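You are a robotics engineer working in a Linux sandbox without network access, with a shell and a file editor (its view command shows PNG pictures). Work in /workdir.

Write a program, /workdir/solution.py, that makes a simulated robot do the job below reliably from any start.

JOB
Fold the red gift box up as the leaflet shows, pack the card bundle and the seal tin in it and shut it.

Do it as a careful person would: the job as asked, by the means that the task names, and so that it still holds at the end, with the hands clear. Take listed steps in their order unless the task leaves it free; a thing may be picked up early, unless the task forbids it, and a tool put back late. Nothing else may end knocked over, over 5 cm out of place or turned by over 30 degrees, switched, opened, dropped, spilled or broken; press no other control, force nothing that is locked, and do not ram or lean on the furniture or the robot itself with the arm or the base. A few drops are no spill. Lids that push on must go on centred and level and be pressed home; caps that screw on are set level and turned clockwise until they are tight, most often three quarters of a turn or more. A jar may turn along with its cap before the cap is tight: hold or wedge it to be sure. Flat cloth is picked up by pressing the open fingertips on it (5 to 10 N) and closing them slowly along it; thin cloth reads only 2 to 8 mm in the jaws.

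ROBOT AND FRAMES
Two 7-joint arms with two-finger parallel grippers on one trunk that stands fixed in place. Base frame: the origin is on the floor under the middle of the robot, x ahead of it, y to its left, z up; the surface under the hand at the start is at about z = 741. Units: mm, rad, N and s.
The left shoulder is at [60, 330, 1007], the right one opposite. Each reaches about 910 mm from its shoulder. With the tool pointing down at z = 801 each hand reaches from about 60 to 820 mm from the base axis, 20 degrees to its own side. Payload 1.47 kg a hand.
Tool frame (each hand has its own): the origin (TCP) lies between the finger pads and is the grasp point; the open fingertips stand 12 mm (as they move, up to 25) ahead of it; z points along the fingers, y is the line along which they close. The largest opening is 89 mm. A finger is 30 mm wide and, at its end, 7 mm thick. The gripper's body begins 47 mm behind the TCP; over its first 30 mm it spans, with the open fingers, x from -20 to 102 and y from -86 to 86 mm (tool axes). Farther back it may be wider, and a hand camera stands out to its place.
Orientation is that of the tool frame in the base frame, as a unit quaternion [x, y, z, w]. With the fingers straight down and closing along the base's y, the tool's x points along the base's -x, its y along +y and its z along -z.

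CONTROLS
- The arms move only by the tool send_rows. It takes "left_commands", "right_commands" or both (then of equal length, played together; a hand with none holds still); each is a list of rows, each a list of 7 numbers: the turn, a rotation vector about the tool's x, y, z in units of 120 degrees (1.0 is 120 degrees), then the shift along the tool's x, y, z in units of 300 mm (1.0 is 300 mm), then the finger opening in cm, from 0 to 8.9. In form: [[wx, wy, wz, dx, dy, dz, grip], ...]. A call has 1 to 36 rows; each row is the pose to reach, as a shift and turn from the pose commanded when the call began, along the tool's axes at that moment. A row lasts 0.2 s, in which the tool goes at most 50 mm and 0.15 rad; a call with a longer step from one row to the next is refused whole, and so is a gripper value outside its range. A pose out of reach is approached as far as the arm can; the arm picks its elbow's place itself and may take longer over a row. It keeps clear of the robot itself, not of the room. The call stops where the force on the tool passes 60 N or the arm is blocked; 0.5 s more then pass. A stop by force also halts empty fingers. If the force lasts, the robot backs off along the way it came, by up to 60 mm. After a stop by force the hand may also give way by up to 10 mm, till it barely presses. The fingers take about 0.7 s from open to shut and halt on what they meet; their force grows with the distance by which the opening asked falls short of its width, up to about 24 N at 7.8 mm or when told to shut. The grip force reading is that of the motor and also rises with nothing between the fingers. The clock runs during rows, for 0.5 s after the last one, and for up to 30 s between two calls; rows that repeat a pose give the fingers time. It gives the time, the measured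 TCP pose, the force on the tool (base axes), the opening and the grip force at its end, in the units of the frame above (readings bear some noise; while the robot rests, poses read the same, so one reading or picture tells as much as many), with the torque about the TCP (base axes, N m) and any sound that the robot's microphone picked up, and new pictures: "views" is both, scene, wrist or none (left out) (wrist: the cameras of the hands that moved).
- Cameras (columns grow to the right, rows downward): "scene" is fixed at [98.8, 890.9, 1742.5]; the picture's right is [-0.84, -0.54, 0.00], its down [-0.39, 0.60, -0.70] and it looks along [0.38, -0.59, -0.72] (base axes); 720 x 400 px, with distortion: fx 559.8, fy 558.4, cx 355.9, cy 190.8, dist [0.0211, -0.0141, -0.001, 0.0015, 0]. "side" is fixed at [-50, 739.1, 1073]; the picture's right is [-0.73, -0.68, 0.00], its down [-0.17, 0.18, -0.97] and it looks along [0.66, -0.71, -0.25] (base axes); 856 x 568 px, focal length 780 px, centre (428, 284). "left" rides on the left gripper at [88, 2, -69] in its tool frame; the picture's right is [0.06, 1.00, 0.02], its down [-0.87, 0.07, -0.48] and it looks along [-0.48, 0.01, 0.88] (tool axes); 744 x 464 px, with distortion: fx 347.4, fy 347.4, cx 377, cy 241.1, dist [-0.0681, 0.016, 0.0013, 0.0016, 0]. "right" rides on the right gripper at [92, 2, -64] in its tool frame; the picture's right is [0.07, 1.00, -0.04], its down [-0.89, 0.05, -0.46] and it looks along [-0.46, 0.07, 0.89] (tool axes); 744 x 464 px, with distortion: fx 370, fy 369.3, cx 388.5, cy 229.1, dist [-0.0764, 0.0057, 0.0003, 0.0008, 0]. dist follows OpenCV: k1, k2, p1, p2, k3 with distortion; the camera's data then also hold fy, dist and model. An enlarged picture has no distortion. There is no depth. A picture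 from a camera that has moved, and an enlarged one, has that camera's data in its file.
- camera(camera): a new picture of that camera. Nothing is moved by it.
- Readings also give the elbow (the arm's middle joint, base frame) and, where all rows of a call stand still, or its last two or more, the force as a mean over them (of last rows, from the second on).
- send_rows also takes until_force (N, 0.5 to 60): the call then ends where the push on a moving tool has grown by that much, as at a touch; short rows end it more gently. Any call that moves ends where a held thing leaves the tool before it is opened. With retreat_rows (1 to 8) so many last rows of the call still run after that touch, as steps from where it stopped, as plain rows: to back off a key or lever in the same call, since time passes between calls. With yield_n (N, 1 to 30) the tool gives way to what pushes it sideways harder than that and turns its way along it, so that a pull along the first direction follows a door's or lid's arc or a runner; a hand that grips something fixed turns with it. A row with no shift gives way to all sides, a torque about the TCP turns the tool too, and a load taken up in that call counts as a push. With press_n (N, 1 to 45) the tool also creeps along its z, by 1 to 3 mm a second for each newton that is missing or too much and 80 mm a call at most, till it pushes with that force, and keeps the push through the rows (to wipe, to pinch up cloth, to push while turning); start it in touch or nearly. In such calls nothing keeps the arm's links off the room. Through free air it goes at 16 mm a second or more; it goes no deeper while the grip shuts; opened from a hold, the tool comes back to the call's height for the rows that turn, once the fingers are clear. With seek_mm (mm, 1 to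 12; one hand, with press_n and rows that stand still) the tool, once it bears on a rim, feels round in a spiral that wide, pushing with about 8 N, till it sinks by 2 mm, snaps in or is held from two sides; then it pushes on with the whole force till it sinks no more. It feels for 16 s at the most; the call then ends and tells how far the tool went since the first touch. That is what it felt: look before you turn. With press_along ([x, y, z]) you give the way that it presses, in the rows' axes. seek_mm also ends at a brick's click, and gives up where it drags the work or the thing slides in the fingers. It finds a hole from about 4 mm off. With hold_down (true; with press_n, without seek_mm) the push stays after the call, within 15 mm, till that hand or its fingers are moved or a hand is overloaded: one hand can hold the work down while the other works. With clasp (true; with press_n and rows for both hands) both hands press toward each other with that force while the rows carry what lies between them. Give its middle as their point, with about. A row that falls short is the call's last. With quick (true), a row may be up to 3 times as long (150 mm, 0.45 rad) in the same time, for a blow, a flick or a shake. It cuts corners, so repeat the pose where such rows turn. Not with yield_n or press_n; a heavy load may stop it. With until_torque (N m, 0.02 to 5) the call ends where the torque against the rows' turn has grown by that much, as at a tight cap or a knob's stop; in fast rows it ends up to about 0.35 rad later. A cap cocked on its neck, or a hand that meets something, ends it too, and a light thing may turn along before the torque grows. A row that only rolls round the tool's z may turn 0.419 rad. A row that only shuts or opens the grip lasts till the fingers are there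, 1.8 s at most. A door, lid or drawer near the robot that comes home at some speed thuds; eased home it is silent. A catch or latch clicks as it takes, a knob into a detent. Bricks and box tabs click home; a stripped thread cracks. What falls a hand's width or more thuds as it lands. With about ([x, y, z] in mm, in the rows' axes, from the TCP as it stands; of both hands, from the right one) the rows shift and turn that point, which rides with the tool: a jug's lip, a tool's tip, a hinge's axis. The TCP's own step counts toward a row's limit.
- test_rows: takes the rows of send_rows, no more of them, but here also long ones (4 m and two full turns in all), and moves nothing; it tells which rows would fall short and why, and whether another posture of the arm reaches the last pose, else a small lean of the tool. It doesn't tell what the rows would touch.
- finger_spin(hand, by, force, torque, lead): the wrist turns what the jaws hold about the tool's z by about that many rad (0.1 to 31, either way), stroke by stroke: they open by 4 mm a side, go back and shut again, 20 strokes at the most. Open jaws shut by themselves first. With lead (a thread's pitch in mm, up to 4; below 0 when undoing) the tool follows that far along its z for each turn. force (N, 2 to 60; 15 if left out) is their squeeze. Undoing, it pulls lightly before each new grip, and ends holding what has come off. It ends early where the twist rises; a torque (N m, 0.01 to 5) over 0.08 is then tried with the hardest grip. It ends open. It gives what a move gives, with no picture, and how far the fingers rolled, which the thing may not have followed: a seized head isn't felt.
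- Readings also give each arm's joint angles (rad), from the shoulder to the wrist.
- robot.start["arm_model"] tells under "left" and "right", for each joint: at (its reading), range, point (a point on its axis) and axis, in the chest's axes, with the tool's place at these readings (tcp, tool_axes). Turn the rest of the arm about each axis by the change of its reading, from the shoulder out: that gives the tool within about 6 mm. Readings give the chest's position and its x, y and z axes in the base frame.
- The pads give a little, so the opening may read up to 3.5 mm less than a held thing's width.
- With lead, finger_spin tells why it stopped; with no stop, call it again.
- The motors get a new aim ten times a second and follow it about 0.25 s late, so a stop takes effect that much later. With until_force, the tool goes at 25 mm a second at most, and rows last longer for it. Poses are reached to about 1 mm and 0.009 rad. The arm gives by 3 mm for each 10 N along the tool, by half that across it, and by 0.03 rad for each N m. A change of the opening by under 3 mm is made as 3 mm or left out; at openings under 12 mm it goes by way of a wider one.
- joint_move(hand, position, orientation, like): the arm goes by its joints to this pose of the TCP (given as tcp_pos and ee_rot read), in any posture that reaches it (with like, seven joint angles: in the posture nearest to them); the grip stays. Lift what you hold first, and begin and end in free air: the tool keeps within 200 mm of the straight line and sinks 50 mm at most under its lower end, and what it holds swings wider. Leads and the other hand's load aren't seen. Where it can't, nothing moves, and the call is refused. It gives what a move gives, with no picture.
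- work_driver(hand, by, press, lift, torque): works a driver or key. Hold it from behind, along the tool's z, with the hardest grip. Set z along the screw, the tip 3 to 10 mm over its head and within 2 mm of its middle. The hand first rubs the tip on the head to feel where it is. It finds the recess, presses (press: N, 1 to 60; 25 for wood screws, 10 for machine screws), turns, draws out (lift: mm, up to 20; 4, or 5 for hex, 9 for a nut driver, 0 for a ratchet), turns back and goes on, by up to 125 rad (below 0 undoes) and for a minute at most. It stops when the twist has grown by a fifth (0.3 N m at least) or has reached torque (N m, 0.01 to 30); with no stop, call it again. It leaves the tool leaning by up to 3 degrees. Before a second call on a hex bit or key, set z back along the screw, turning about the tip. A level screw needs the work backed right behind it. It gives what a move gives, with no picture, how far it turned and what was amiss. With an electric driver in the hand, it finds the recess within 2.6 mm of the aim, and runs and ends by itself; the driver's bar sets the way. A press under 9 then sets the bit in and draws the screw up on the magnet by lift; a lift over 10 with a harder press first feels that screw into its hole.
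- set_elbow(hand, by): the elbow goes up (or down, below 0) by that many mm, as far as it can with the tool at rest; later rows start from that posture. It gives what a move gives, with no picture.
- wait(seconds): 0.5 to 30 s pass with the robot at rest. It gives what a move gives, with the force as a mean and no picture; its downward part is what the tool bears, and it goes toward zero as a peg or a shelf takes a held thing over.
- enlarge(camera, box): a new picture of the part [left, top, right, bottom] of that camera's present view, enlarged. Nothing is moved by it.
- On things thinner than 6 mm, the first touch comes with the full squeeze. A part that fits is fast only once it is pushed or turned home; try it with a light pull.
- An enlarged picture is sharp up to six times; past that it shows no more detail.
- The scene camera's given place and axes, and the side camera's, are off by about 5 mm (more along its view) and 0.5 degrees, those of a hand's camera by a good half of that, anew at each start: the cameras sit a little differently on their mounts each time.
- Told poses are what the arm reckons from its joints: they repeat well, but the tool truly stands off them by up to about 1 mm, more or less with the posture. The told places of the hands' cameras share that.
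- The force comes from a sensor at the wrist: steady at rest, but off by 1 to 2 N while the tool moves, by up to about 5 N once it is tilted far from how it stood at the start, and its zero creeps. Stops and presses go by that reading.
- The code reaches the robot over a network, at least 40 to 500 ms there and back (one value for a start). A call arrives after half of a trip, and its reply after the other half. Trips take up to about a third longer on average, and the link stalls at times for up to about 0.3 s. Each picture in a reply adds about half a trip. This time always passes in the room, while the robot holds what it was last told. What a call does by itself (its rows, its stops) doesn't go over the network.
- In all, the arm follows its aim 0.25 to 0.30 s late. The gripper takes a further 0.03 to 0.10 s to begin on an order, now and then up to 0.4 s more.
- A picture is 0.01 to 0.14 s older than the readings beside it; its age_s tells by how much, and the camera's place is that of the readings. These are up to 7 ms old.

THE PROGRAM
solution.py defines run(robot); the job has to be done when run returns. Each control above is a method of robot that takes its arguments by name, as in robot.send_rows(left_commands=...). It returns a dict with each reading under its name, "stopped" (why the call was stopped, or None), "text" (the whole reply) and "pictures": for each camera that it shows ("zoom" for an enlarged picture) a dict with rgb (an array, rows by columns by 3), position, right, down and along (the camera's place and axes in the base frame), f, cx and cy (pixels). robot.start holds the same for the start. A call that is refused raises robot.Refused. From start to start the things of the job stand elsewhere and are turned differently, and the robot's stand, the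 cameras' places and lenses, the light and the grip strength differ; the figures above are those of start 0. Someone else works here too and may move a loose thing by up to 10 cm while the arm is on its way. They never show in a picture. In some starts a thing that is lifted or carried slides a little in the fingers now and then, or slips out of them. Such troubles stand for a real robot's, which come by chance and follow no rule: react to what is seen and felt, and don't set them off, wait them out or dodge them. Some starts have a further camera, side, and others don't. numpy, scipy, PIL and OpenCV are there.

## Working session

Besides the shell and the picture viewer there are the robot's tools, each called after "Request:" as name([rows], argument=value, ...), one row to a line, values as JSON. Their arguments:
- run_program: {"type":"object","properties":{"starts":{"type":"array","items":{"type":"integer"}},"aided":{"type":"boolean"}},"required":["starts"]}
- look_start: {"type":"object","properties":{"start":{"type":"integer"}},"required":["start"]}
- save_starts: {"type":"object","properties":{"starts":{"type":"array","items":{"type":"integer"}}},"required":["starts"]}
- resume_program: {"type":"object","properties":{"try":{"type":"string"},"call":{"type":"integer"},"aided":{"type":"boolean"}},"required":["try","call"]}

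Start 0 reads:
clock: 0.0
left_tcp_pos: [448.6, 200.1, 1067.4]
left_ee_rot: [0.001, 1.0, -0.001, 0.001]
left_contact_force: [0.0, 0.0, 0.0]
left_moment: [0.0, 0.0, 0.0]
left_width: 88.8
left_gripper_force: 0.1
left_joint angles: [1.293, -0.37, -0.81, 1.995, -0.267, 1.412, -2.581]
left_elbow: [77.0, 409.8, 1293.1]
right_tcp_pos: [426.2, -180.0, 1018.2]
right_ee_rot: [0.001, 1.0, 0.0, 0.0]
right_contact_force: [0.0, 0.0, 0.0]
right_moment: [0.0, 0.0, 0.0]
right_width: 88.8
right_gripper_force: 0.1
right_joint angles: [1.155, -0.361, -0.667, 2.171, -0.23, 1.267, -2.55]
right_elbow: [63.3, -403.1, 1296.0]
chest position: [0.0, -0.1, 1007.1]
chest axes: [[1.0, -0.0001, 0.0], [0.0001, 1.0, 0.0], [0.0, 0.0, 1.0]]
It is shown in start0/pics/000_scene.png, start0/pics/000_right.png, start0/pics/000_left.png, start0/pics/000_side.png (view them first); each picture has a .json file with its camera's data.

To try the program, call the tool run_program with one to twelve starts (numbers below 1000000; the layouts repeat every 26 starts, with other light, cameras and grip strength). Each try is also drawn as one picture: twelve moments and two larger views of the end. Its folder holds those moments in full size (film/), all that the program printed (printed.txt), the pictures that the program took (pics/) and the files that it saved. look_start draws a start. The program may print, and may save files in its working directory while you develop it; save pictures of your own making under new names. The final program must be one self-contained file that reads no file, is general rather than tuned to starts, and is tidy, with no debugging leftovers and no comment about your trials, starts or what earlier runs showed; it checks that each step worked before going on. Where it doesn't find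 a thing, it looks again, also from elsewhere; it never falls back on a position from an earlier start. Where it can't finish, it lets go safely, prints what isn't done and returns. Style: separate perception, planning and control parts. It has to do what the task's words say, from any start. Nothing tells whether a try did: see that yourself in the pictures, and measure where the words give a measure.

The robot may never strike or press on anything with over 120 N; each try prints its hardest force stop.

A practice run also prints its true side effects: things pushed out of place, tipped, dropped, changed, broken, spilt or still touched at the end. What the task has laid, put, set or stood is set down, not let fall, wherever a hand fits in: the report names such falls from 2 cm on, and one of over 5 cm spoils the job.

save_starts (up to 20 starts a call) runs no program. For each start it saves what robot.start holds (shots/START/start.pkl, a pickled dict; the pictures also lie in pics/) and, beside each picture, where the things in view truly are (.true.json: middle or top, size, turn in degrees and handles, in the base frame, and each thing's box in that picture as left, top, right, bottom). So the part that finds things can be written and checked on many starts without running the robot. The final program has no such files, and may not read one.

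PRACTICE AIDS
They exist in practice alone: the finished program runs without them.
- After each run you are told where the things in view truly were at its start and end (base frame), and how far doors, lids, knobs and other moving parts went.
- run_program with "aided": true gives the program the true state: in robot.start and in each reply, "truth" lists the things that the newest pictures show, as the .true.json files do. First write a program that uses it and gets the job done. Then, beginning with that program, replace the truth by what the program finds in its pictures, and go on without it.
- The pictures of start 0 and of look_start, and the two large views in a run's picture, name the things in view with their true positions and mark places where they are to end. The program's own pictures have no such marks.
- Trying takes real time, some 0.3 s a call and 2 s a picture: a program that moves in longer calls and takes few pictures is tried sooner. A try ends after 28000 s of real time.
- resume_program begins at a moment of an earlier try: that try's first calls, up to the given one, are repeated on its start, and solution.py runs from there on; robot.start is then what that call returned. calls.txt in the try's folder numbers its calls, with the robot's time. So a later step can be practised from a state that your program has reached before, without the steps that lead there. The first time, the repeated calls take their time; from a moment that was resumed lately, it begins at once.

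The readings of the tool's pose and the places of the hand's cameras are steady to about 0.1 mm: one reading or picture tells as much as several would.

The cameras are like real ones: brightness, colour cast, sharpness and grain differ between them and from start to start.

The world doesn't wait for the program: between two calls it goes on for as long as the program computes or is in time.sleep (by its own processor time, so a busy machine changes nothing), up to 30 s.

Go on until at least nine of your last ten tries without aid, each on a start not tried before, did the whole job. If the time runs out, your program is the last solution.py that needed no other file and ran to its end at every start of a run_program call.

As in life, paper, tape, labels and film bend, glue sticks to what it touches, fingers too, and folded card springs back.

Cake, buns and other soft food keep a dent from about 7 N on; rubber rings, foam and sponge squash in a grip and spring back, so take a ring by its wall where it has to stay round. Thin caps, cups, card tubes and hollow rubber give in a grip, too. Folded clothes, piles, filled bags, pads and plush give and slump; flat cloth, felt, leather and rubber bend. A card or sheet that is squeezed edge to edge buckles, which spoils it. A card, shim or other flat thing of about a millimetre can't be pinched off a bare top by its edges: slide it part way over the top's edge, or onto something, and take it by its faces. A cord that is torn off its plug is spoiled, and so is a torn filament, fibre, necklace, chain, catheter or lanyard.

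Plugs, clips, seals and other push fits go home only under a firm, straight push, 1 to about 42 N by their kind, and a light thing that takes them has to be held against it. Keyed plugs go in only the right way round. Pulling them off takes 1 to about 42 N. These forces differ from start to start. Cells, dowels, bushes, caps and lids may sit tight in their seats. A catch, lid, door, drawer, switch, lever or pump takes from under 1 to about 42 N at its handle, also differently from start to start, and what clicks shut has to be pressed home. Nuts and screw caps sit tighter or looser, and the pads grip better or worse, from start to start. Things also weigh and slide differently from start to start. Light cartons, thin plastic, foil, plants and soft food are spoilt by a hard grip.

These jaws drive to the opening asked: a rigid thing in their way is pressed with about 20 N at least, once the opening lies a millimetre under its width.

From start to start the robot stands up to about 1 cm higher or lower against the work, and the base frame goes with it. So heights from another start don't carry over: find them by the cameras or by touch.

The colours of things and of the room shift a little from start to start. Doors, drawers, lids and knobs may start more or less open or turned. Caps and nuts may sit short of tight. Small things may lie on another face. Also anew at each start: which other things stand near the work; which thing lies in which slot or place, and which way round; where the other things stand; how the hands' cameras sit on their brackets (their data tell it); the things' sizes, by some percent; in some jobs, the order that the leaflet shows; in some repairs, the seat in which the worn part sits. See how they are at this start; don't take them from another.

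```bash
cd /workdir; ls -laR . | head -50; for f in start0/pics/*.json; do echo $f; cat $f; echo; done; nproc; free -g; python3 -V
```

```text
.:
total 16
drwxr-xr-x  4 agent agent 4096 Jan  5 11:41 .
drwxr-xr-x 22 root  root  4096 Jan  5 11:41 ..
drwxr-xr-x  2 agent agent 4096 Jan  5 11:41 pics
drwxr-xr-x  3 agent agent 4096 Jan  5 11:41 start0

./pics:
total 8
drwxr-xr-x 2 agent agent 4096 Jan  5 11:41 .
drwxr-xr-x 4 agent agent 4096 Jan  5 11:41 ..

./start0:
total 12
drwxr-xr-x 3 agent agent 4096 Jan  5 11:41 .
drwxr-xr-x 4 agent agent 4096 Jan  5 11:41 ..
drwxr-xr-x 2 agent agent 4096 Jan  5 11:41 pics

./start0/pics:
total 2044
drwxr-xr-x 2 agent agent   4096 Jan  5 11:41 .
drwxr-xr-x 3 agent agent   4096 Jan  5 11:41 ..
-rw-r--r-- 1 agent agent    274 Jan  1  1970 000_left.json
-rw-r--r-- 1 agent agent 488844 Jan  1  1970 000_left.png
-rw-r--r-- 1 agent agent    275 Jan  1  1970 000_right.json
-rw-r--r-- 1 agent agent 516360 Jan  1  1970 000_right.png
-rw-r--r-- 1 agent agent    273 Jan  1  1970 000_scene.json
-rw-r--r-- 1 agent agent 411796 Jan  1  1970 000_scene.png
-rw-r--r-- 1 agent agent    197 Jan  1  1970 000_side.json
-rw-r--r-- 1 agent agent 639363 Jan  1  1970 000_side.png
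start0/pics/000_left.json
{"position": [360.9, 203.3, 1136.0], "right": [-0.0606, 0.9979, -0.0222], "down": [0.8738, 0.0638, 0.4822], "along": [0.4826, 0.0099, -0.8758], "f": 347.4, "cx": 377.0, "cy": 241.1, "fy": 347.4, "dist": [-0.0681, 0.016, 0.0013, 0.0016, 0], "model": "radial", "age_s": 0.034}
start0/pics/000_right.json
{"position": [335.2, -177.3, 1082.7], "right": [-0.0694, 0.9968, 0.0385], "down": [0.8854, 0.0438, 0.4626], "along": [0.4595, 0.0662, -0.8857], "f": 370.0, "cx": 388.5, "cy": 229.1, "fy": 369.3, "dist": [-0.0764, 0.0057, 0.0003, 0.0008, 0], "model": "radial", "age_s": 0.044}
start0/pics/000_scene.json
{"position": [98.8, 890.9, 1742.5], "right": [-0.8419, -0.5397, 0.0], "down": [-0.3864, 0.6027, -0.6982], "along": [0.3768, -0.5878, -0.716], "f": 559.8, "cx": 355.9, "cy": 190.8, "fy": 558.4, "dist": [0.0211, -0.0141, -0.001, 0.0015, 0], "model": "radial", "age_s": 0.013}
start0/pics/000_side.json
{"position": [-50.0, 739.1, 1073.0], "right": [-0.7294, -0.6841, 0.0], "down": [-0.1693, 0.1805, -0.9689], "along": [0.6628, -0.7067, -0.2474], "f": 780.3, "cx": 428.0, "cy": 284.0, "age_s": 0.022}
2
               total        used        free      shared  buff/cache   available
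Mem:               3           0           3           0           0           3
Swap:              0           0           0
Python 3.13.15
```

View /workdir/start0/pics/000_scene.png

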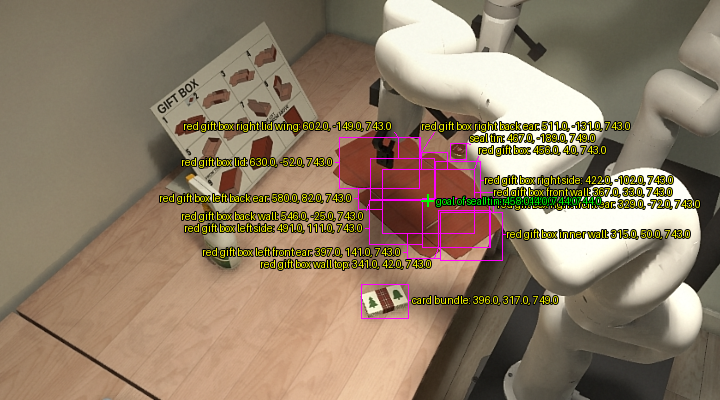

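View /workdir/start0/pics/000_right.png

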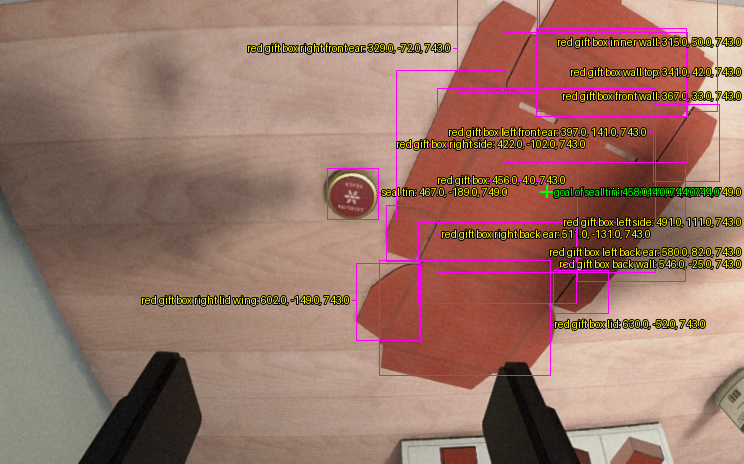

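View /workdir/start0/pics/000_left.png

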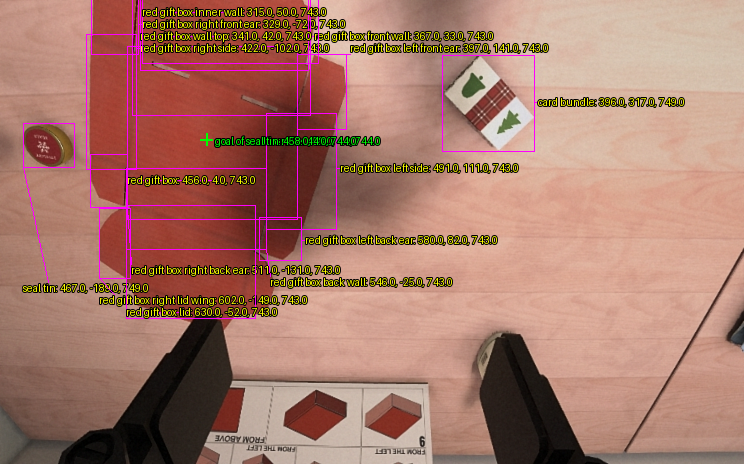

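View /workdir/start0/pics/000_side.png

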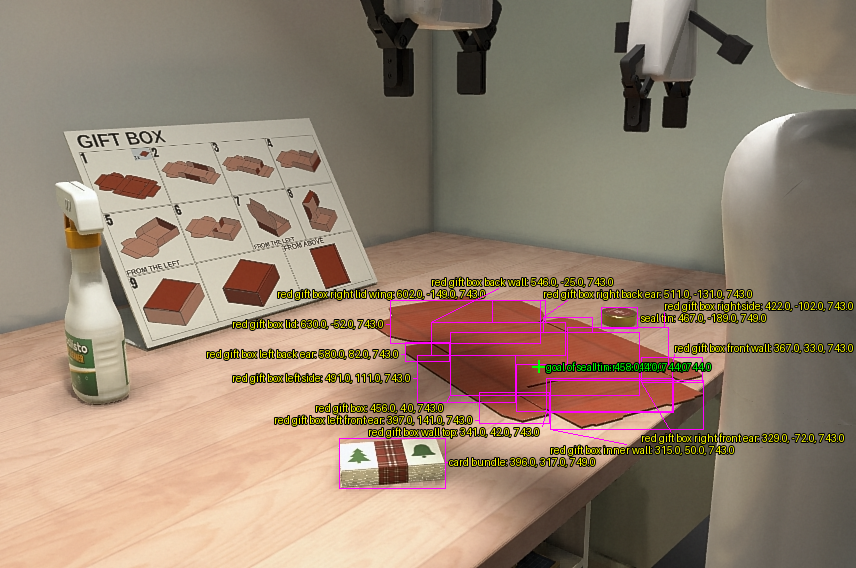

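Request:
save_starts(starts=[0,1,2,3,4,5,6,7,8,9,10,11,12])

```text
shots/0: start.pkl, pics/000_scene.true.json, pics/000_right.true.json, pics/000_left.true.json, pics/000_side.true.json
shots/1: start.pkl, pics/000_scene.true.json, pics/000_right.true.json, pics/000_left.true.json, pics/000_side.true.json
shots/2: start.pkl, pics/000_scene.true.json, pics/000_right.true.json, pics/000_left.true.json, pics/000_side.true.json
shots/3: start.pkl, pics/000_scene.true.json, pics/000_right.true.json, pics/000_left.true.json, pics/000_side.true.json
shots/4: start.pkl, pics/000_scene.true.json, pics/000_right.true.json, pics/000_left.true.json, pics/000_side.true.json
shots/5: start.pkl, pics/000_scene.true.json, pics/000_right.true.json, pics/000_left.true.json, pics/000_side.true.json
shots/6: start.pkl, pics/000_scene.true.json, pics/000_right.true.json, pics/000_left.true.json, pics/000_side.true.json
shots/7: start.pkl, pics/000_scene.true.json, pics/000_right.true.json, pics/000_left.true.json, pics/000_side.true.json
shots/8: start.pkl, pics/000_scene.true.json, pics/000_right.true.json, pics/000_left.true.json, pics/000_side.true.json
shots/9: start.pkl, pics/000_scene.true.json, pics/000_right.true.json, pics/000_left.true.json, pics/000_side.true.json
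shots/10: start.pkl, pics/000_scene.true.json, pics/000_right.true.json, pics/000_left.true.json, pics/000_side.true.json
shots/11: start.pkl, pics/000_scene.true.json, pics/000_right.true.json, pics/000_left.true.json, pics/000_side.true.json
shots/12: start.pkl, pics/000_scene.true.json, pics/000_right.true.json, pics/000_left.true.json, pics/000_side.true.json
```

```bash
cd /workdir; cat > solution.py <<'E'
import numpy as np, cv2
def run(robot):
    print({k:v for k,v in robot.start.items() if k!='pictures'})
    for box in ([60,110,390,360],[70,140,200,225],[190,135,330,215],[90,200,250,290],[230,180,360,260],[110,265,290,350],[240,230,380,320]):
        r=robot.enlarge(camera='side',box=box)
        print(r['text'], r['pictures']['zoom']['rgb'].shape)
    r=robot.enlarge(camera='scene',box=[140,10,330,200])
E
```

```text
(no output)
```

Request:
run_program(starts=[0], aided=true)

```text
start 0: the program ran to its end; ended at 2 s after 8 calls; force stops 0; side effects: none; picture: runs/002_start0/film.png
truly, at the start (base frame, mm): red gift box middle [456.0, 4.0, 743.0], turned -108.0 degrees; card bundle middle [396.0, 317.0, 749.0], turned -128.0 degrees; red gift box inside top [458.0, 4.0, 744.0], turned -108.0 degrees; seal tin middle [467.0, -189.0, 749.0], turned -96.0 degrees; red gift box right side middle [422.0, -102.0, 743.0], turned to 0.0 degrees (shut 90.0, open 0.0); red gift box right back ear middle [511.0, -131.0, 743.0], turned to 0.0 degrees (shut 90.0, open 0.0); red gift box right front ear middle [329.0, -72.0, 743.0], turned to -0.0 degrees (shut 90.0, open 0.0); red gift box right lid wing middle [602.0, -149.0, 743.0], turned to 0.0 degrees (shut 90.0, open 0.0); red gift box left front ear middle [397.0, 141.0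, 743.0], turned to -0.0 degrees (shut 90.0, open 0.0); red gift box back wall middle [546.0, -25.0, 743.0], turned to -0.0 degrees (shut 90.0, open 0.0); red gift box left side middle [491.0, 111.0, 743.0], turned to 0.0 degrees (shut 90.0, open 0.0); red gift box front wall middle [367.0, 33.0, 743.0], turned to -0.0 degrees (shut 90.0, open 0.0); red gift box wall top middle [341.0, 42.0, 743.0], turned to -0.0 degrees (shut 90.0, open 0.0); red gift box lid middle [630.0, -52.0, 743.0], turned to 0.0 degrees (shut 90.0, open 0.0); red gift box left back ear middle [580.0, 82.0, 743.0], turned to 0.0 degrees (shut 90.0, open 0.0); red gift box inner wall middle [315.0, 50.0, 743.0], turned to 0.0 degrees (shut 90.0, open 0.0)
truly, at the end (base frame, mm): red gift box middle [456.0, 4.0, 743.0], turned -108.0 degrees; card bundle middle [396.0, 317.0, 749.0], turned -128.0 degrees; red gift box inside top [458.0, 4.0, 744.0], turned -108.0 degrees; seal tin middle [467.0, -189.0, 749.0], turned -96.0 degrees; red gift box right side middle [422.0, -102.0, 743.0], turned to 0.0 degrees (shut 90.0, open 0.0); red gift box right back ear middle [511.0, -131.0, 743.0], turned to 0.0 degrees (shut 90.0, open 0.0); red gift box right front ear middle [329.0, -72.0, 743.0], turned to -0.0 degrees (shut 90.0, open 0.0); red gift box right lid wing middle [602.0, -149.0, 743.0], turned to 0.0 degrees (shut 90.0, open 0.0); red gift box left front ear middle [397.0, 141.0, 743.0], turned to -0.0 degrees (shut 90.0, open 0.0); red gift box back wall middle [546.0, -25.0, 743.0], turned to -0.0 degrees (shut 90.0, open 0.0); red gift box left side middle [491.0, 111.0, 743.0], turned to 0.0 degrees (shut 90.0, open 0.0); red gift box front wall middle [367.0, 33.0, 743.0],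 turned to -0.0 degrees (shut 90.0, open 0.0); red gift box wall top middle [341.0, 42.0, 743.0], turned to -0.0 degrees (shut 90.0, open 0.0); red gift box lid middle [630.0, -52.0, 743.0], turned to 0.0 degrees (shut 90.0, open 0.0); red gift box left back ear middle [580.0, 82.0, 743.0], turned to 0.0 degrees (shut 90.0, open 0.0); red gift box inner wall middle [315.0, 50.0, 743.0], turned to 0.0 degrees (shut 90.0, open 0.0)
truly, parts that move: red gift box right side turns from 90 (shut) to 0 (open) degrees: 0 at the start, 0 to 0 on the way, 0 at the end; red gift box right back ear turns from 90 (shut) to 0 (open) degrees: 0 at the start, 0 to 0 on the way, 0 at the end; red gift box right front ear turns from 90 (shut) to 0 (open) degrees: -0 at the start, -0 to -0 on the way, -0 at the end; red gift box right lid wing turns from 90 (shut) to 0 (open) degrees: 0 at the start, 0 to 0 on the way, 0 at the end; red gift box left front ear turns from 90 (shut) to 0 (open) degrees: -0 at the start, -0 to -0 on the way, -0 at the end; red gift box back wall turns from 90 (shut) to 0 (open) degrees: -0 at the start, -0 to -0 on the way, -0 at the end; red gift box left side turns from 90 (shut) to 0 (open) degrees: 0 at the start, 0 to 0 on the way, 0 at the end; red gift box front wall turns from 90 (shut) to 0 (open) degrees: -0 at the start, -0 to -0 on the way, -0 at the end
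, 0.0], 'pivot': [568.0, -32.0, 743.0], 'now': 0.0, 'shut_open': [90.0, 0.0]}, {'name': 'red gift box left back ear', 'centre': [580.0, 82.0, 743.0], 'handles': [[596.0, 67.0, 743.0]], 'moves': 'turns', 'axis': [-0.31, -0.95, 0.0], 'pivot': [554.0, 91.0, 743.0], 'now': 0.0, 'shut_open': [90.0, 0.0]}, {'name': 'red gift box inner wall', 'centre': [315.0, 50.0, 743.0], 'handles': [[301.0, 55.0, 743.0]], 'moves': 'turns', 'axis': [0.31, 0.95, 0.0], 'pivot': [338.0, 43.0, 743.0], 'now': 0.0, 'shut_open': [90.0, 0.0]}], 'arm_model': {'left': {'at': [1.29346, -0.37088, -0.80948, 1.99421, -0.26773, 1.41267, -2.58221], 'range': [[-3.05433, 3.05433], [-2.02458, 2.05949], [-3.05433, 3.05433], [-0.05236, 3.15905], [-3.05433, 3.05433], [-1.65806, 3.10669], [-3.05433, 3.05433]], 'point': [[60.0, 330.0, 0.0], [60.0, 330.0, 0.0], [30.9, 432.1, 273.1], [76.7, 410.1, 286.2], [383.8, 241.1, 306.9], [383.8, 241.1, 306.9], [448.3, 200.4, 210.1]], 'axis': [[0.0, 0.0, -1.0], [0.9618, 0.2738, 0.0], [0.0992, -0.3486, -0.932], [0.4788, 0.8378, -0.2624], [-0.836, 0.5263, 0.155], [0.5326, 0.8463, -0.0011], [-0.0015, 0.0023, 1.0]], 'slides': [False, False, False, False, False, False, False], 'tcp': [448.5, 200.0, 60.3], 'tool_axes': [[-1.0, 0.0023, -0.0016], [0.0023, 1.0, -0.0023], [0.0015, -0.0023, -1.0]]}, 'right': {'at': [1.15454, -0.36128, -0.66602, 2.17171, -0.23003, 1.26624, -2.54993], 'range': [[-3.05433, 3.05433], [-2.02458, 2.05949], [-3.05433, 3.05433], [-0.05236, 3.15905], [-3.05433, 3.05433], [-1.65806, 3.10669], [-3.05433, 3.05433]], 'point': [[60.0, -330.0, 0.0], [60.0, -330.0, 0.0], [18.1, -424.7, 274.1], [63.4, -402.5, 288.7], [363.4, -222.6, 258.0], [363.4, -222.6, 258.0], [426.5, -180.2, 161.0]], 'axis': [[0.0, 0.0, 1.0], [-0.9146, 0.4043, 0.0], [-0.1429, -0.3232, 0.9355], [-0.4854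, 0.8466, 0.2184], [0.7922, 0.5316, -0.2998], [-0.557, 0.8305, 0.0009], [-0.0004, 0.0008, -1.0]], 'slides': [False, False, False, False, False, False, False], 'tcp': [426.4, -180.1, 11.2], 'tool_axes': [[-1.0, 0.0009, 0.0004], [0.0009, 1.0, 0.0008], [-0.0004, 0.0008, -1.0]]}}}
2.27 times; it has an f, cx and cy of its own (568, 856, 3)
6.58 times; it has an f, cx and cy of its own (568, 856, 3)
6.11 times; it has an f, cx and cy of its own (568, 856, 3)
5.35 times; it has an f, cx and cy of its own (568, 856, 3)
6.58 times; it has an f, cx and cy of its own (568, 856, 3)
4.76 times; it has an f, cx and cy of its own (568, 856, 3)
6.11 times; it has an f, cx and cy of its own (568, 856, 3)
```

```bash
cd /workdir; ls -R runs | head -50; cat shots/0/pics/000_side.true.json; echo; cat runs/002_start0/calls.txt
```

```text
runs:
002_start0

runs/002_start0:
calls.txt
film
film.png
pics
printed.txt
solution.py

runs/002_start0/film:
00_0s.png
01_0s.png
02_0s.png
03_0s.png
04_0s.png
05_0s.png
06_2s.png
07_2s.png
08_2s.png
09_2s.png
10_2s.png
11_2s.png

runs/002_start0/pics:
000_left.json
000_left.png
000_right.json
000_right.png
000_scene.json
000_scene.png
000_side.json
000_side.png
001_zoom.json
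001_zoom.png
002_zoom.json
002_zoom.png
003_zoom.json
003_zoom.png
004_zoom.json
004_zoom.png
005_zoom.json
005_zoom.png
006_zoom.json
006_zoom.png
007_zoom.json
007_zoom.png
008_zoom.json
008_zoom.png
{"time_s": 0.0, "things": [{"name": "red gift box", "centre": [456.0, 4.0, 743.0], "size": [176.0, 140.0, 3.0], "yaw": -108.0, "tilt": 0, "foot_top_z": [741.0, 744.0], "box": [450, 332, 639, 395]}, {"name": "card bundle", "centre": [396.0, 317.0, 749.0], "size": [87.0, 48.0, 17.0], "yaw": -128.0, "tilt": 0, "foot_top_z": [741.0, 758.0], "box": [339, 438, 445, 488]}, {"name": "red gift box inside", "top": [458.0, 4.0, 744.0], "size": [149.0, 103.0], "yaw": -108.0}, {"name": "seal tin", "centre": [467.0, -189.0, 749.0], "size": [48.0, 48.0, 16.0], "yaw": -96.0, "tilt": 0, "foot_top_z": [741.0, 757.0], "box": [601, 307, 637, 328]}, {"name": "red gift box right side", "centre": [422.0, -102.0, 743.0], "moves": "turns", "axis": [-0.95, 0.31, 0.0], "pivot": [429.0, -79.0, 743.0], "now": 0.0, "shut_open": [90.0, 0.0], "box": [567, 327, 668, 364]}, {"name": "red gift box right back ear", "centre": [511.0, -131.0, 743.0], "handles": [[531.0, -133.0, 743.0]], "moves": "turns", "axis": [-0.31, -0.95, 0.0], "pivot": [485.0, -123.0, 743.0], "now": 0.0, "shut_open": [90.0, 0.0], "box": [543, 317, 592, 332]}, {"name": "red gift box right front ear", "centre": [329.0, -72.0, 743.0], "handles": [[307.0, -61.0, 743.0]], "moves": "turns", "axis": [0.31, 0.95, 0.0], "pivot": [358.0, -82.0, 743.0], "now": -0.0, "shut_open": [90.0, 0.0], "box": [641, 357, 702, 382]}, {"name": "red gift box right lid wing", "centre": [602.0, -149.0, 743.0], "handles": [[609.0, -166.0, 743.0]], "moves": "turns", "axis": [-0.95, 0.31, 0.0], "pivot": [604.0, -131.0, 743.0], "now": 0.0, "shut_open": [90.0, 0.0], "box":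 [492, 300, 545, 322]}, {"name": "red gift box left front ear", "centre": [397.0, 141.0, 743.0], "handles": [[372.0, 139.0, 743.0]], "moves": "turns", "axis": [0.31, 0.95, 0.0], "pivot": [427.0, 132.0, 743.0], "now": -0.0, "shut_open": [90.0, 0.0], "box": [479, 392, 549, 423]}, {"name": "red gift box back wall", "centre": [546.0, -25.0, 743.0], "moves": "turns", "axis": [-0.31, -0.95, 0.0], "pivot": [523.0, -17.0, 743.0], "now": -0.0, "shut_open": [90.0, 0.0], "box": [431, 322, 565, 355]}, {"name": "red gift box left side", "centre": [491.0, 111.0, 743.0], "moves": "turns", "axis": [0.95, -0.31, 0.0], "pivot": [483.0, 88.0, 743.0], "now": 0.0, "shut_open": [90.0, 0.0], "box": [417, 355, 515, 402]}, {"name": "red gift box front wall", "centre": [367.0, 33.0, 743.0], "moves": "turns", "axis": [0.31, 0.95, 0.0], "pivot": [390.0, 26.0, 743.0], "now": -0.0, "shut_open": [90.0, 0.0], "box": [516, 364, 672, 411]}, {"name": "red gift box wall top", "centre": [341.0, 42.0, 743.0], "moves": "turns", "axis": [0.31, 0.95, 0.0], "pivot": [344.0, 40.0, 743.0], "now": -0.0, "shut_open": [90.0, 0.0], "box": [546, 378, 673, 412]}, {"name": "red gift box lid", "centre": [630.0, -52.0, 743.0], "moves": "turns", "axis": [-0.31, -0.95, 0.0], "pivot": [568.0, -32.0, 743.0], "now": 0.0, "shut_open": [90.0, 0.0], "box": [390, 300, 540, 343]}, {"name": "red gift box left back ear", "centre": [580.0, 82.0, 743.0], "handles": [[596.0, 67.0, 743.0]], "moves": "turns", "axis": [-0.31, -0.95, 0.0], "pivot": [554.0, 91.0, 743.0], "now": 0.0, "shut_open": [90.0, 0.0], "box": [405, 342, 449, 361]}, {"name": "red gift box inner wall", "centre": [315.0, 50.0, 743.0], "handles": [[301.0, 55.0, 743.0]], "moves": "turns", "axis": [0.31, 0.95, 0.0], "pivot": [338.0, 43.0, 743.0], "now": 0.0, "shut_open": [90.0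, 0.0], "box": [550, 380, 703, 429]}]}
1 0.1 s enlarge
2 0.3 s enlarge
3 0.5 s enlarge
4 0.7 s enlarge
5 0.9 s enlarge
6 1.0 s enlarge
7 1.2 s enlarge
8 1.6 s enlarge
```

View /workdir/runs/002_start0/pics/001_zoom.png

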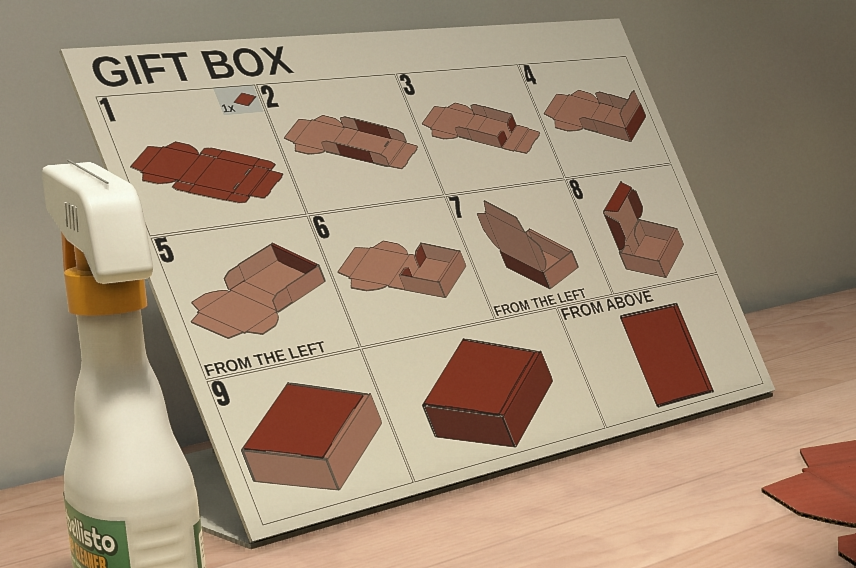

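View /workdir/runs/002_start0/pics/002_zoom.png

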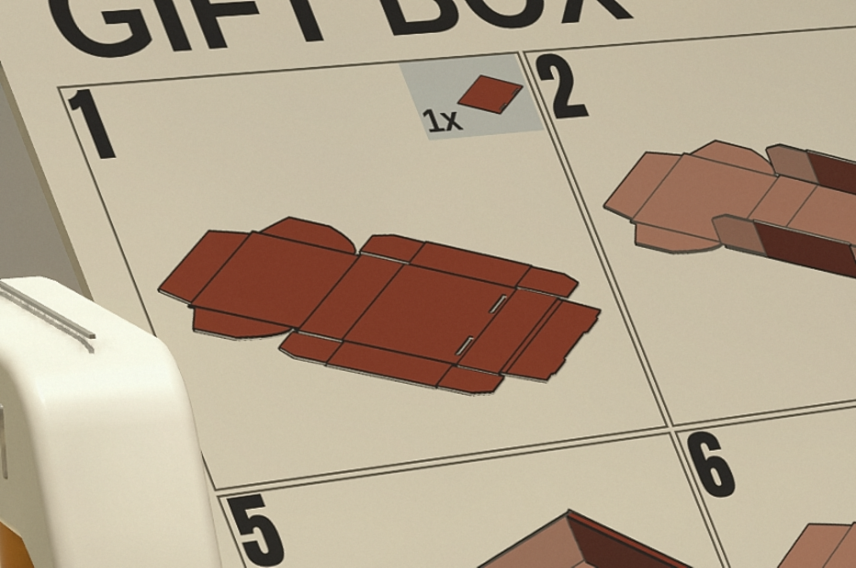

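View /workdir/runs/002_start0/pics/003_zoom.png

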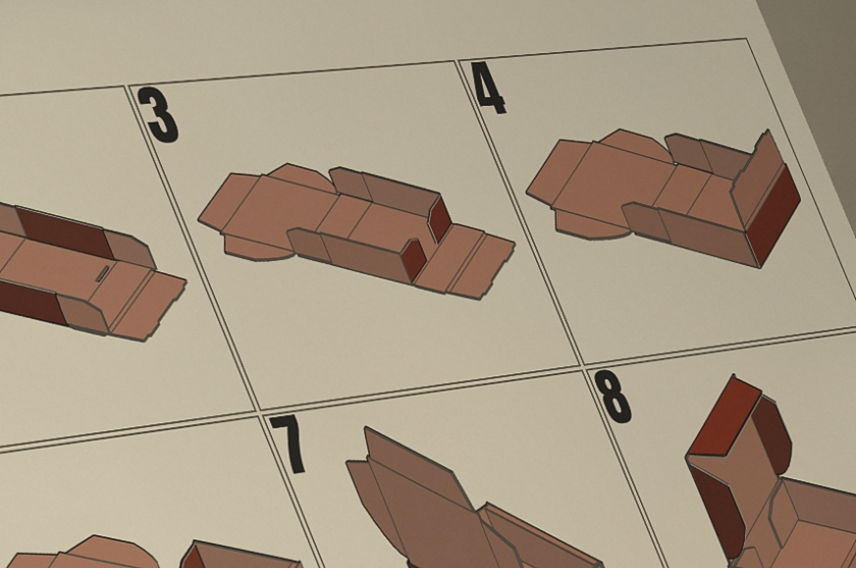

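View /workdir/runs/002_start0/pics/004_zoom.png

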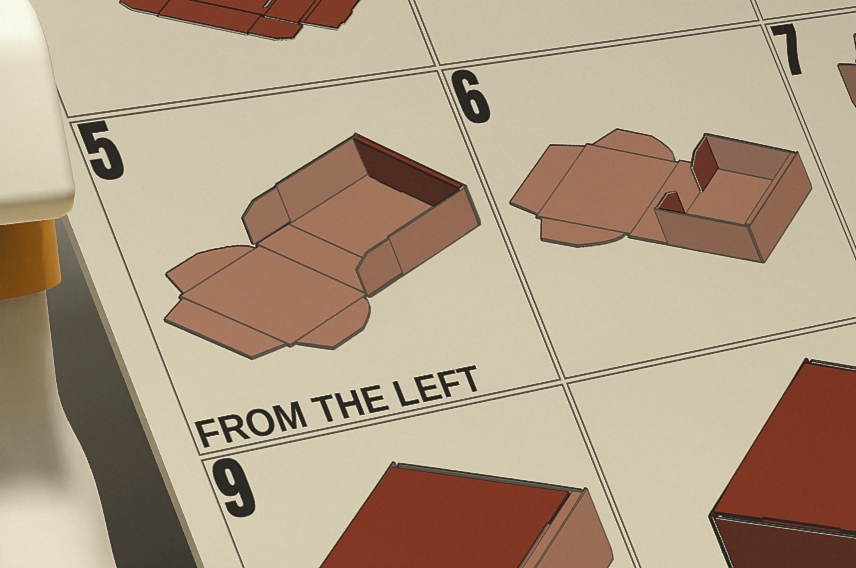

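View /workdir/runs/002_start0/pics/005_zoom.png

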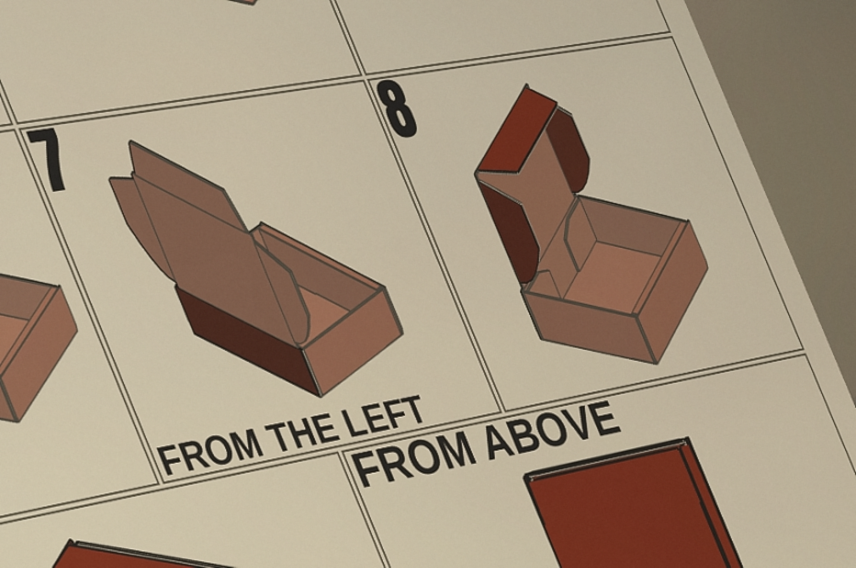

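View /workdir/runs/002_start0/pics/006_zoom.png

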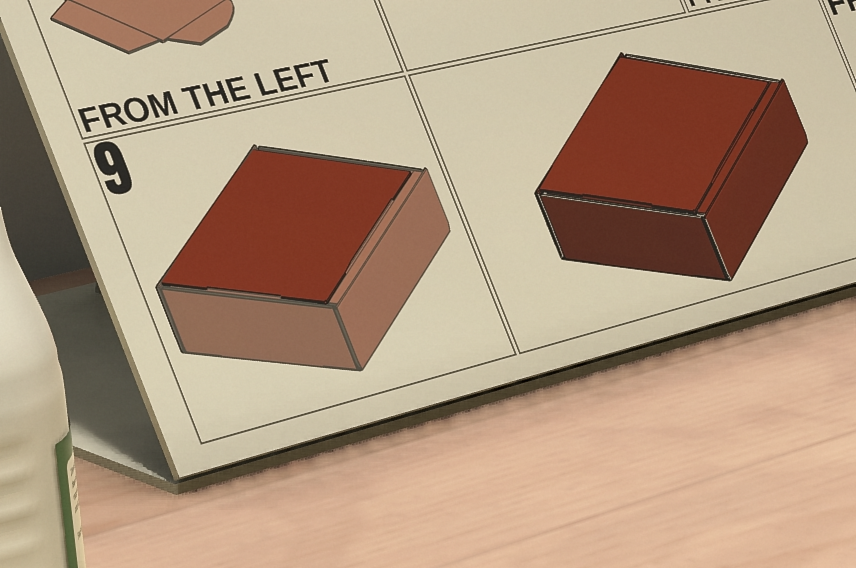

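```bash
cd /workdir; cat > /tmp/a.py <<'E'
import json,glob,pickle,numpy as np,cv2
for s in range(13):
    T={}
    for f in glob.glob(f'shots/{s}/pics/*.true.json'):
        for t in json.load(open(f))['things']: T[t['name']]=t
    print(s,[ (n,T[n]['centre'],T[n]['size'],T[n]['yaw']) for n in ('red gift box','card bundle','seal tin') if n in T])
    st=pickle.load(open(f'shots/{s}/start.pkl','rb'))
    print('   ',st['left_tcp_pos'],st['right_tcp_pos'],list(st['pictures']), [n.replace('red gift box ','') for n in T if 'moves' in T[n] and ('wing' in n or 'flap' in n or 'tuck' in n)],[n for n in T if 'moves' not in T[n]][4:])
ims=[cv2.imread(f'shots/{s}/pics/000_scene.png') for s in range(1,13)]
cv2.imwrite('/tmp/m.png',np.vstack([np.hstack([cv2.resize(i,(600,333)) for i in ims[k*3:k*3+3]]) for k in range(4)]))
E
python3 /tmp/a.py; pip list 2>/dev/null
```

```text
0 [('red gift box', [456.0, 4.0, 743.0], [176.0, 140.0, 3.0], -108.0), ('card bundle', [396.0, 317.0, 749.0], [87.0, 48.0, 17.0], -128.0), ('seal tin', [467.0, -189.0, 749.0], [48.0, 48.0, 16.0], -96.0)]
    [448.6, 200.1, 1067.4] [426.2, -180.0, 1018.2] ['scene', 'right', 'left', 'side'] ['right lid wing'] []
1 [('red gift box', [486.0, -21.0, 738.0], [177.0, 117.0, 3.0], -74.0), ('card bundle', [534.0, 280.0, 744.0], [86.0, 48.0, 16.0], 27.0), ('seal tin', [488.0, -236.0, 745.0], [46.0, 46.0, 17.0], -62.0)]
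    [416.8, 201.4, 1053.9] [433.0, -162.7, 999.4] ['scene', 'right', 'left', 'side'] ['right lid wing'] []
2 [('red gift box', [489.0, -80.0, 733.0], [163.0, 126.0, 3.0], -44.0), ('card bundle', [466.0, 249.0, 740.0], [90.0, 50.0, 17.0], -122.0), ('seal tin', [559.0, -235.0, 741.0], [48.0, 48.0, 18.0], -93.0)]
    [425.9, 181.8, 1075.4] [403.6, -227.5, 1039.4] ['scene', 'right', 'left', 'side'] ['left lid wing'] []
3 [('red gift box', [579.0, 41.0, 735.0], [157.0, 130.0, 3.0], -118.0), ('card bundle', [646.0, 281.0, 741.0], [93.0, 51.0, 17.0], 129.0), ('seal tin', [594.0, -235.0, 742.0], [53.0, 53.0, 17.0], -80.0)]
    [429.9, 171.8, 1020.2] [423.4, -186.2, 1066.5] ['scene', 'right', 'left', 'side'] ['right lid wing'] []
4 [('red gift box', [460.0, -79.0, 738.0], [176.0, 133.0, 3.0], -94.0), ('card bundle', [427.0, 248.0, 745.0], [95.0, 53.0, 16.0], -49.0), ('seal tin', [384.0, -285.0, 745.0], [51.0, 51.0, 17.0], -55.0)]
    [447.5, 120.0, 1000.8] [470.8, -296.3, 981.4] ['scene', 'right', 'left', 'side'] ['right lid wing', 'left lid wing'] []
5 [('red gift box', [469.0, -49.0, 739.0], [177.0, 128.0, 3.0], -85.0), ('card bundle', [485.0, 241.0, 746.0], [87.0, 48.0, 16.0], 91.0), ('seal tin', [458.0, -237.0, 746.0], [49.0, 49.0, 16.0], -139.0)]
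    [441.3, 137.9, 989.8] [417.1, -199.7, 1075.7] ['scene', 'right', 'left', 'side'] ['left lid wing'] ['stamp cleaner bottle']
6 [('red gift box', [453.0, 1.0, 749.0], [170.0, 132.0, 3.0], -100.0), ('card bundle', [483.0, 199.0, 756.0], [90.0, 50.0, 18.0], -112.0), ('seal tin', [469.0, -218.0, 755.0], [53.0, 53.0, 16.0], -97.0)]
    [415.4, 203.6, 1075.6] [435.9, -154.9, 1057.5] ['scene', 'right', 'left', 'side'] ['right lid wing'] []
7 [('red gift box', [516.0, -67.0, 747.0], [167.0, 130.0, 3.0], -110.0), ('card bundle', [530.0, 267.0, 755.0], [93.0, 52.0, 17.0], -38.0), ('seal tin', [475.0, -246.0, 755.0], [49.0, 49.0, 18.0], -116.0)]
    [523.0, 219.0, 988.2] [560.6, -334.1, 1029.7] ['scene', 'right', 'left', 'side'] ['right lid wing'] ['stamp cleaner bottle']
8 [('red gift box', [483.0, 6.0, 734.0], [158.0, 124.0, 3.0], -88.0), ('card bundle', [513.0, 234.0, 741.0], [90.0, 50.0, 18.0], -112.0), ('seal tin', [455.0, -260.0, 741.0], [50.0, 50.0, 17.0], -99.0)]
    [426.4, 181.4, 1014.3] [434.1, -160.4, 1011.4] ['scene', 'right', 'left', 'side'] ['right lid wing', 'left lid wing'] []
9 [('red gift box', [446.0, 96.0, 746.0], [173.0, 125.0, 3.0], -92.0), ('card bundle', [398.0, 282.0, 752.0], [83.0, 46.0, 16.0], -15.0), ('seal tin', [447.0, -181.0, 753.0], [48.0, 48.0, 18.0], -108.0)]
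    [382.8, 261.0, 1082.3] [457.0, -72.4, 1032.9] ['scene', 'right', 'left', 'side'] ['right lid wing'] []
10 [('red gift box', [508.0, -7.0, 733.0], [151.0, 130.0, 3.0], -108.0), ('card bundle', [453.0, 230.0, 740.0], [95.0, 53.0, 18.0], 31.0), ('seal tin', [542.0, -244.0, 740.0], [50.0, 50.0, 18.0], -104.0)]
    [422.3, 190.4, 1027.7] [425.9, -181.9, 1063.9] ['scene', 'right', 'left', 'side'] ['right lid wing'] []
11 [('red gift box', [431.0, -42.0, 735.0], [162.0, 132.0, 3.0], -79.0), ('card bundle', [421.0, 241.0, 741.0], [89.0, 50.0, 16.0], -126.0), ('seal tin', [400.0, -225.0, 741.0], [52.0, 52.0, 16.0], -58.0)]
    [432.8, 164.0, 1047.7] [405.6, -222.9, 1042.8] ['scene', 'right', 'left', 'side'] ['left lid wing'] ['stamp cleaner bottle']
12 [('red gift box', [495.0, -60.0, 740.0], [149.0, 124.0, 3.0], -73.0), ('card bundle', [505.0, 219.0, 747.0], [93.0, 52.0, 16.0], 116.0), ('seal tin', [523.0, -220.0, 747.0], [49.0, 49.0, 18.0], -116.0)]
    [517.1, 179.7, 984.6] [490.0, -218.7, 983.2] ['scene', 'right', 'left', 'side'] ['left lid wing', 'right lid wing'] []
```

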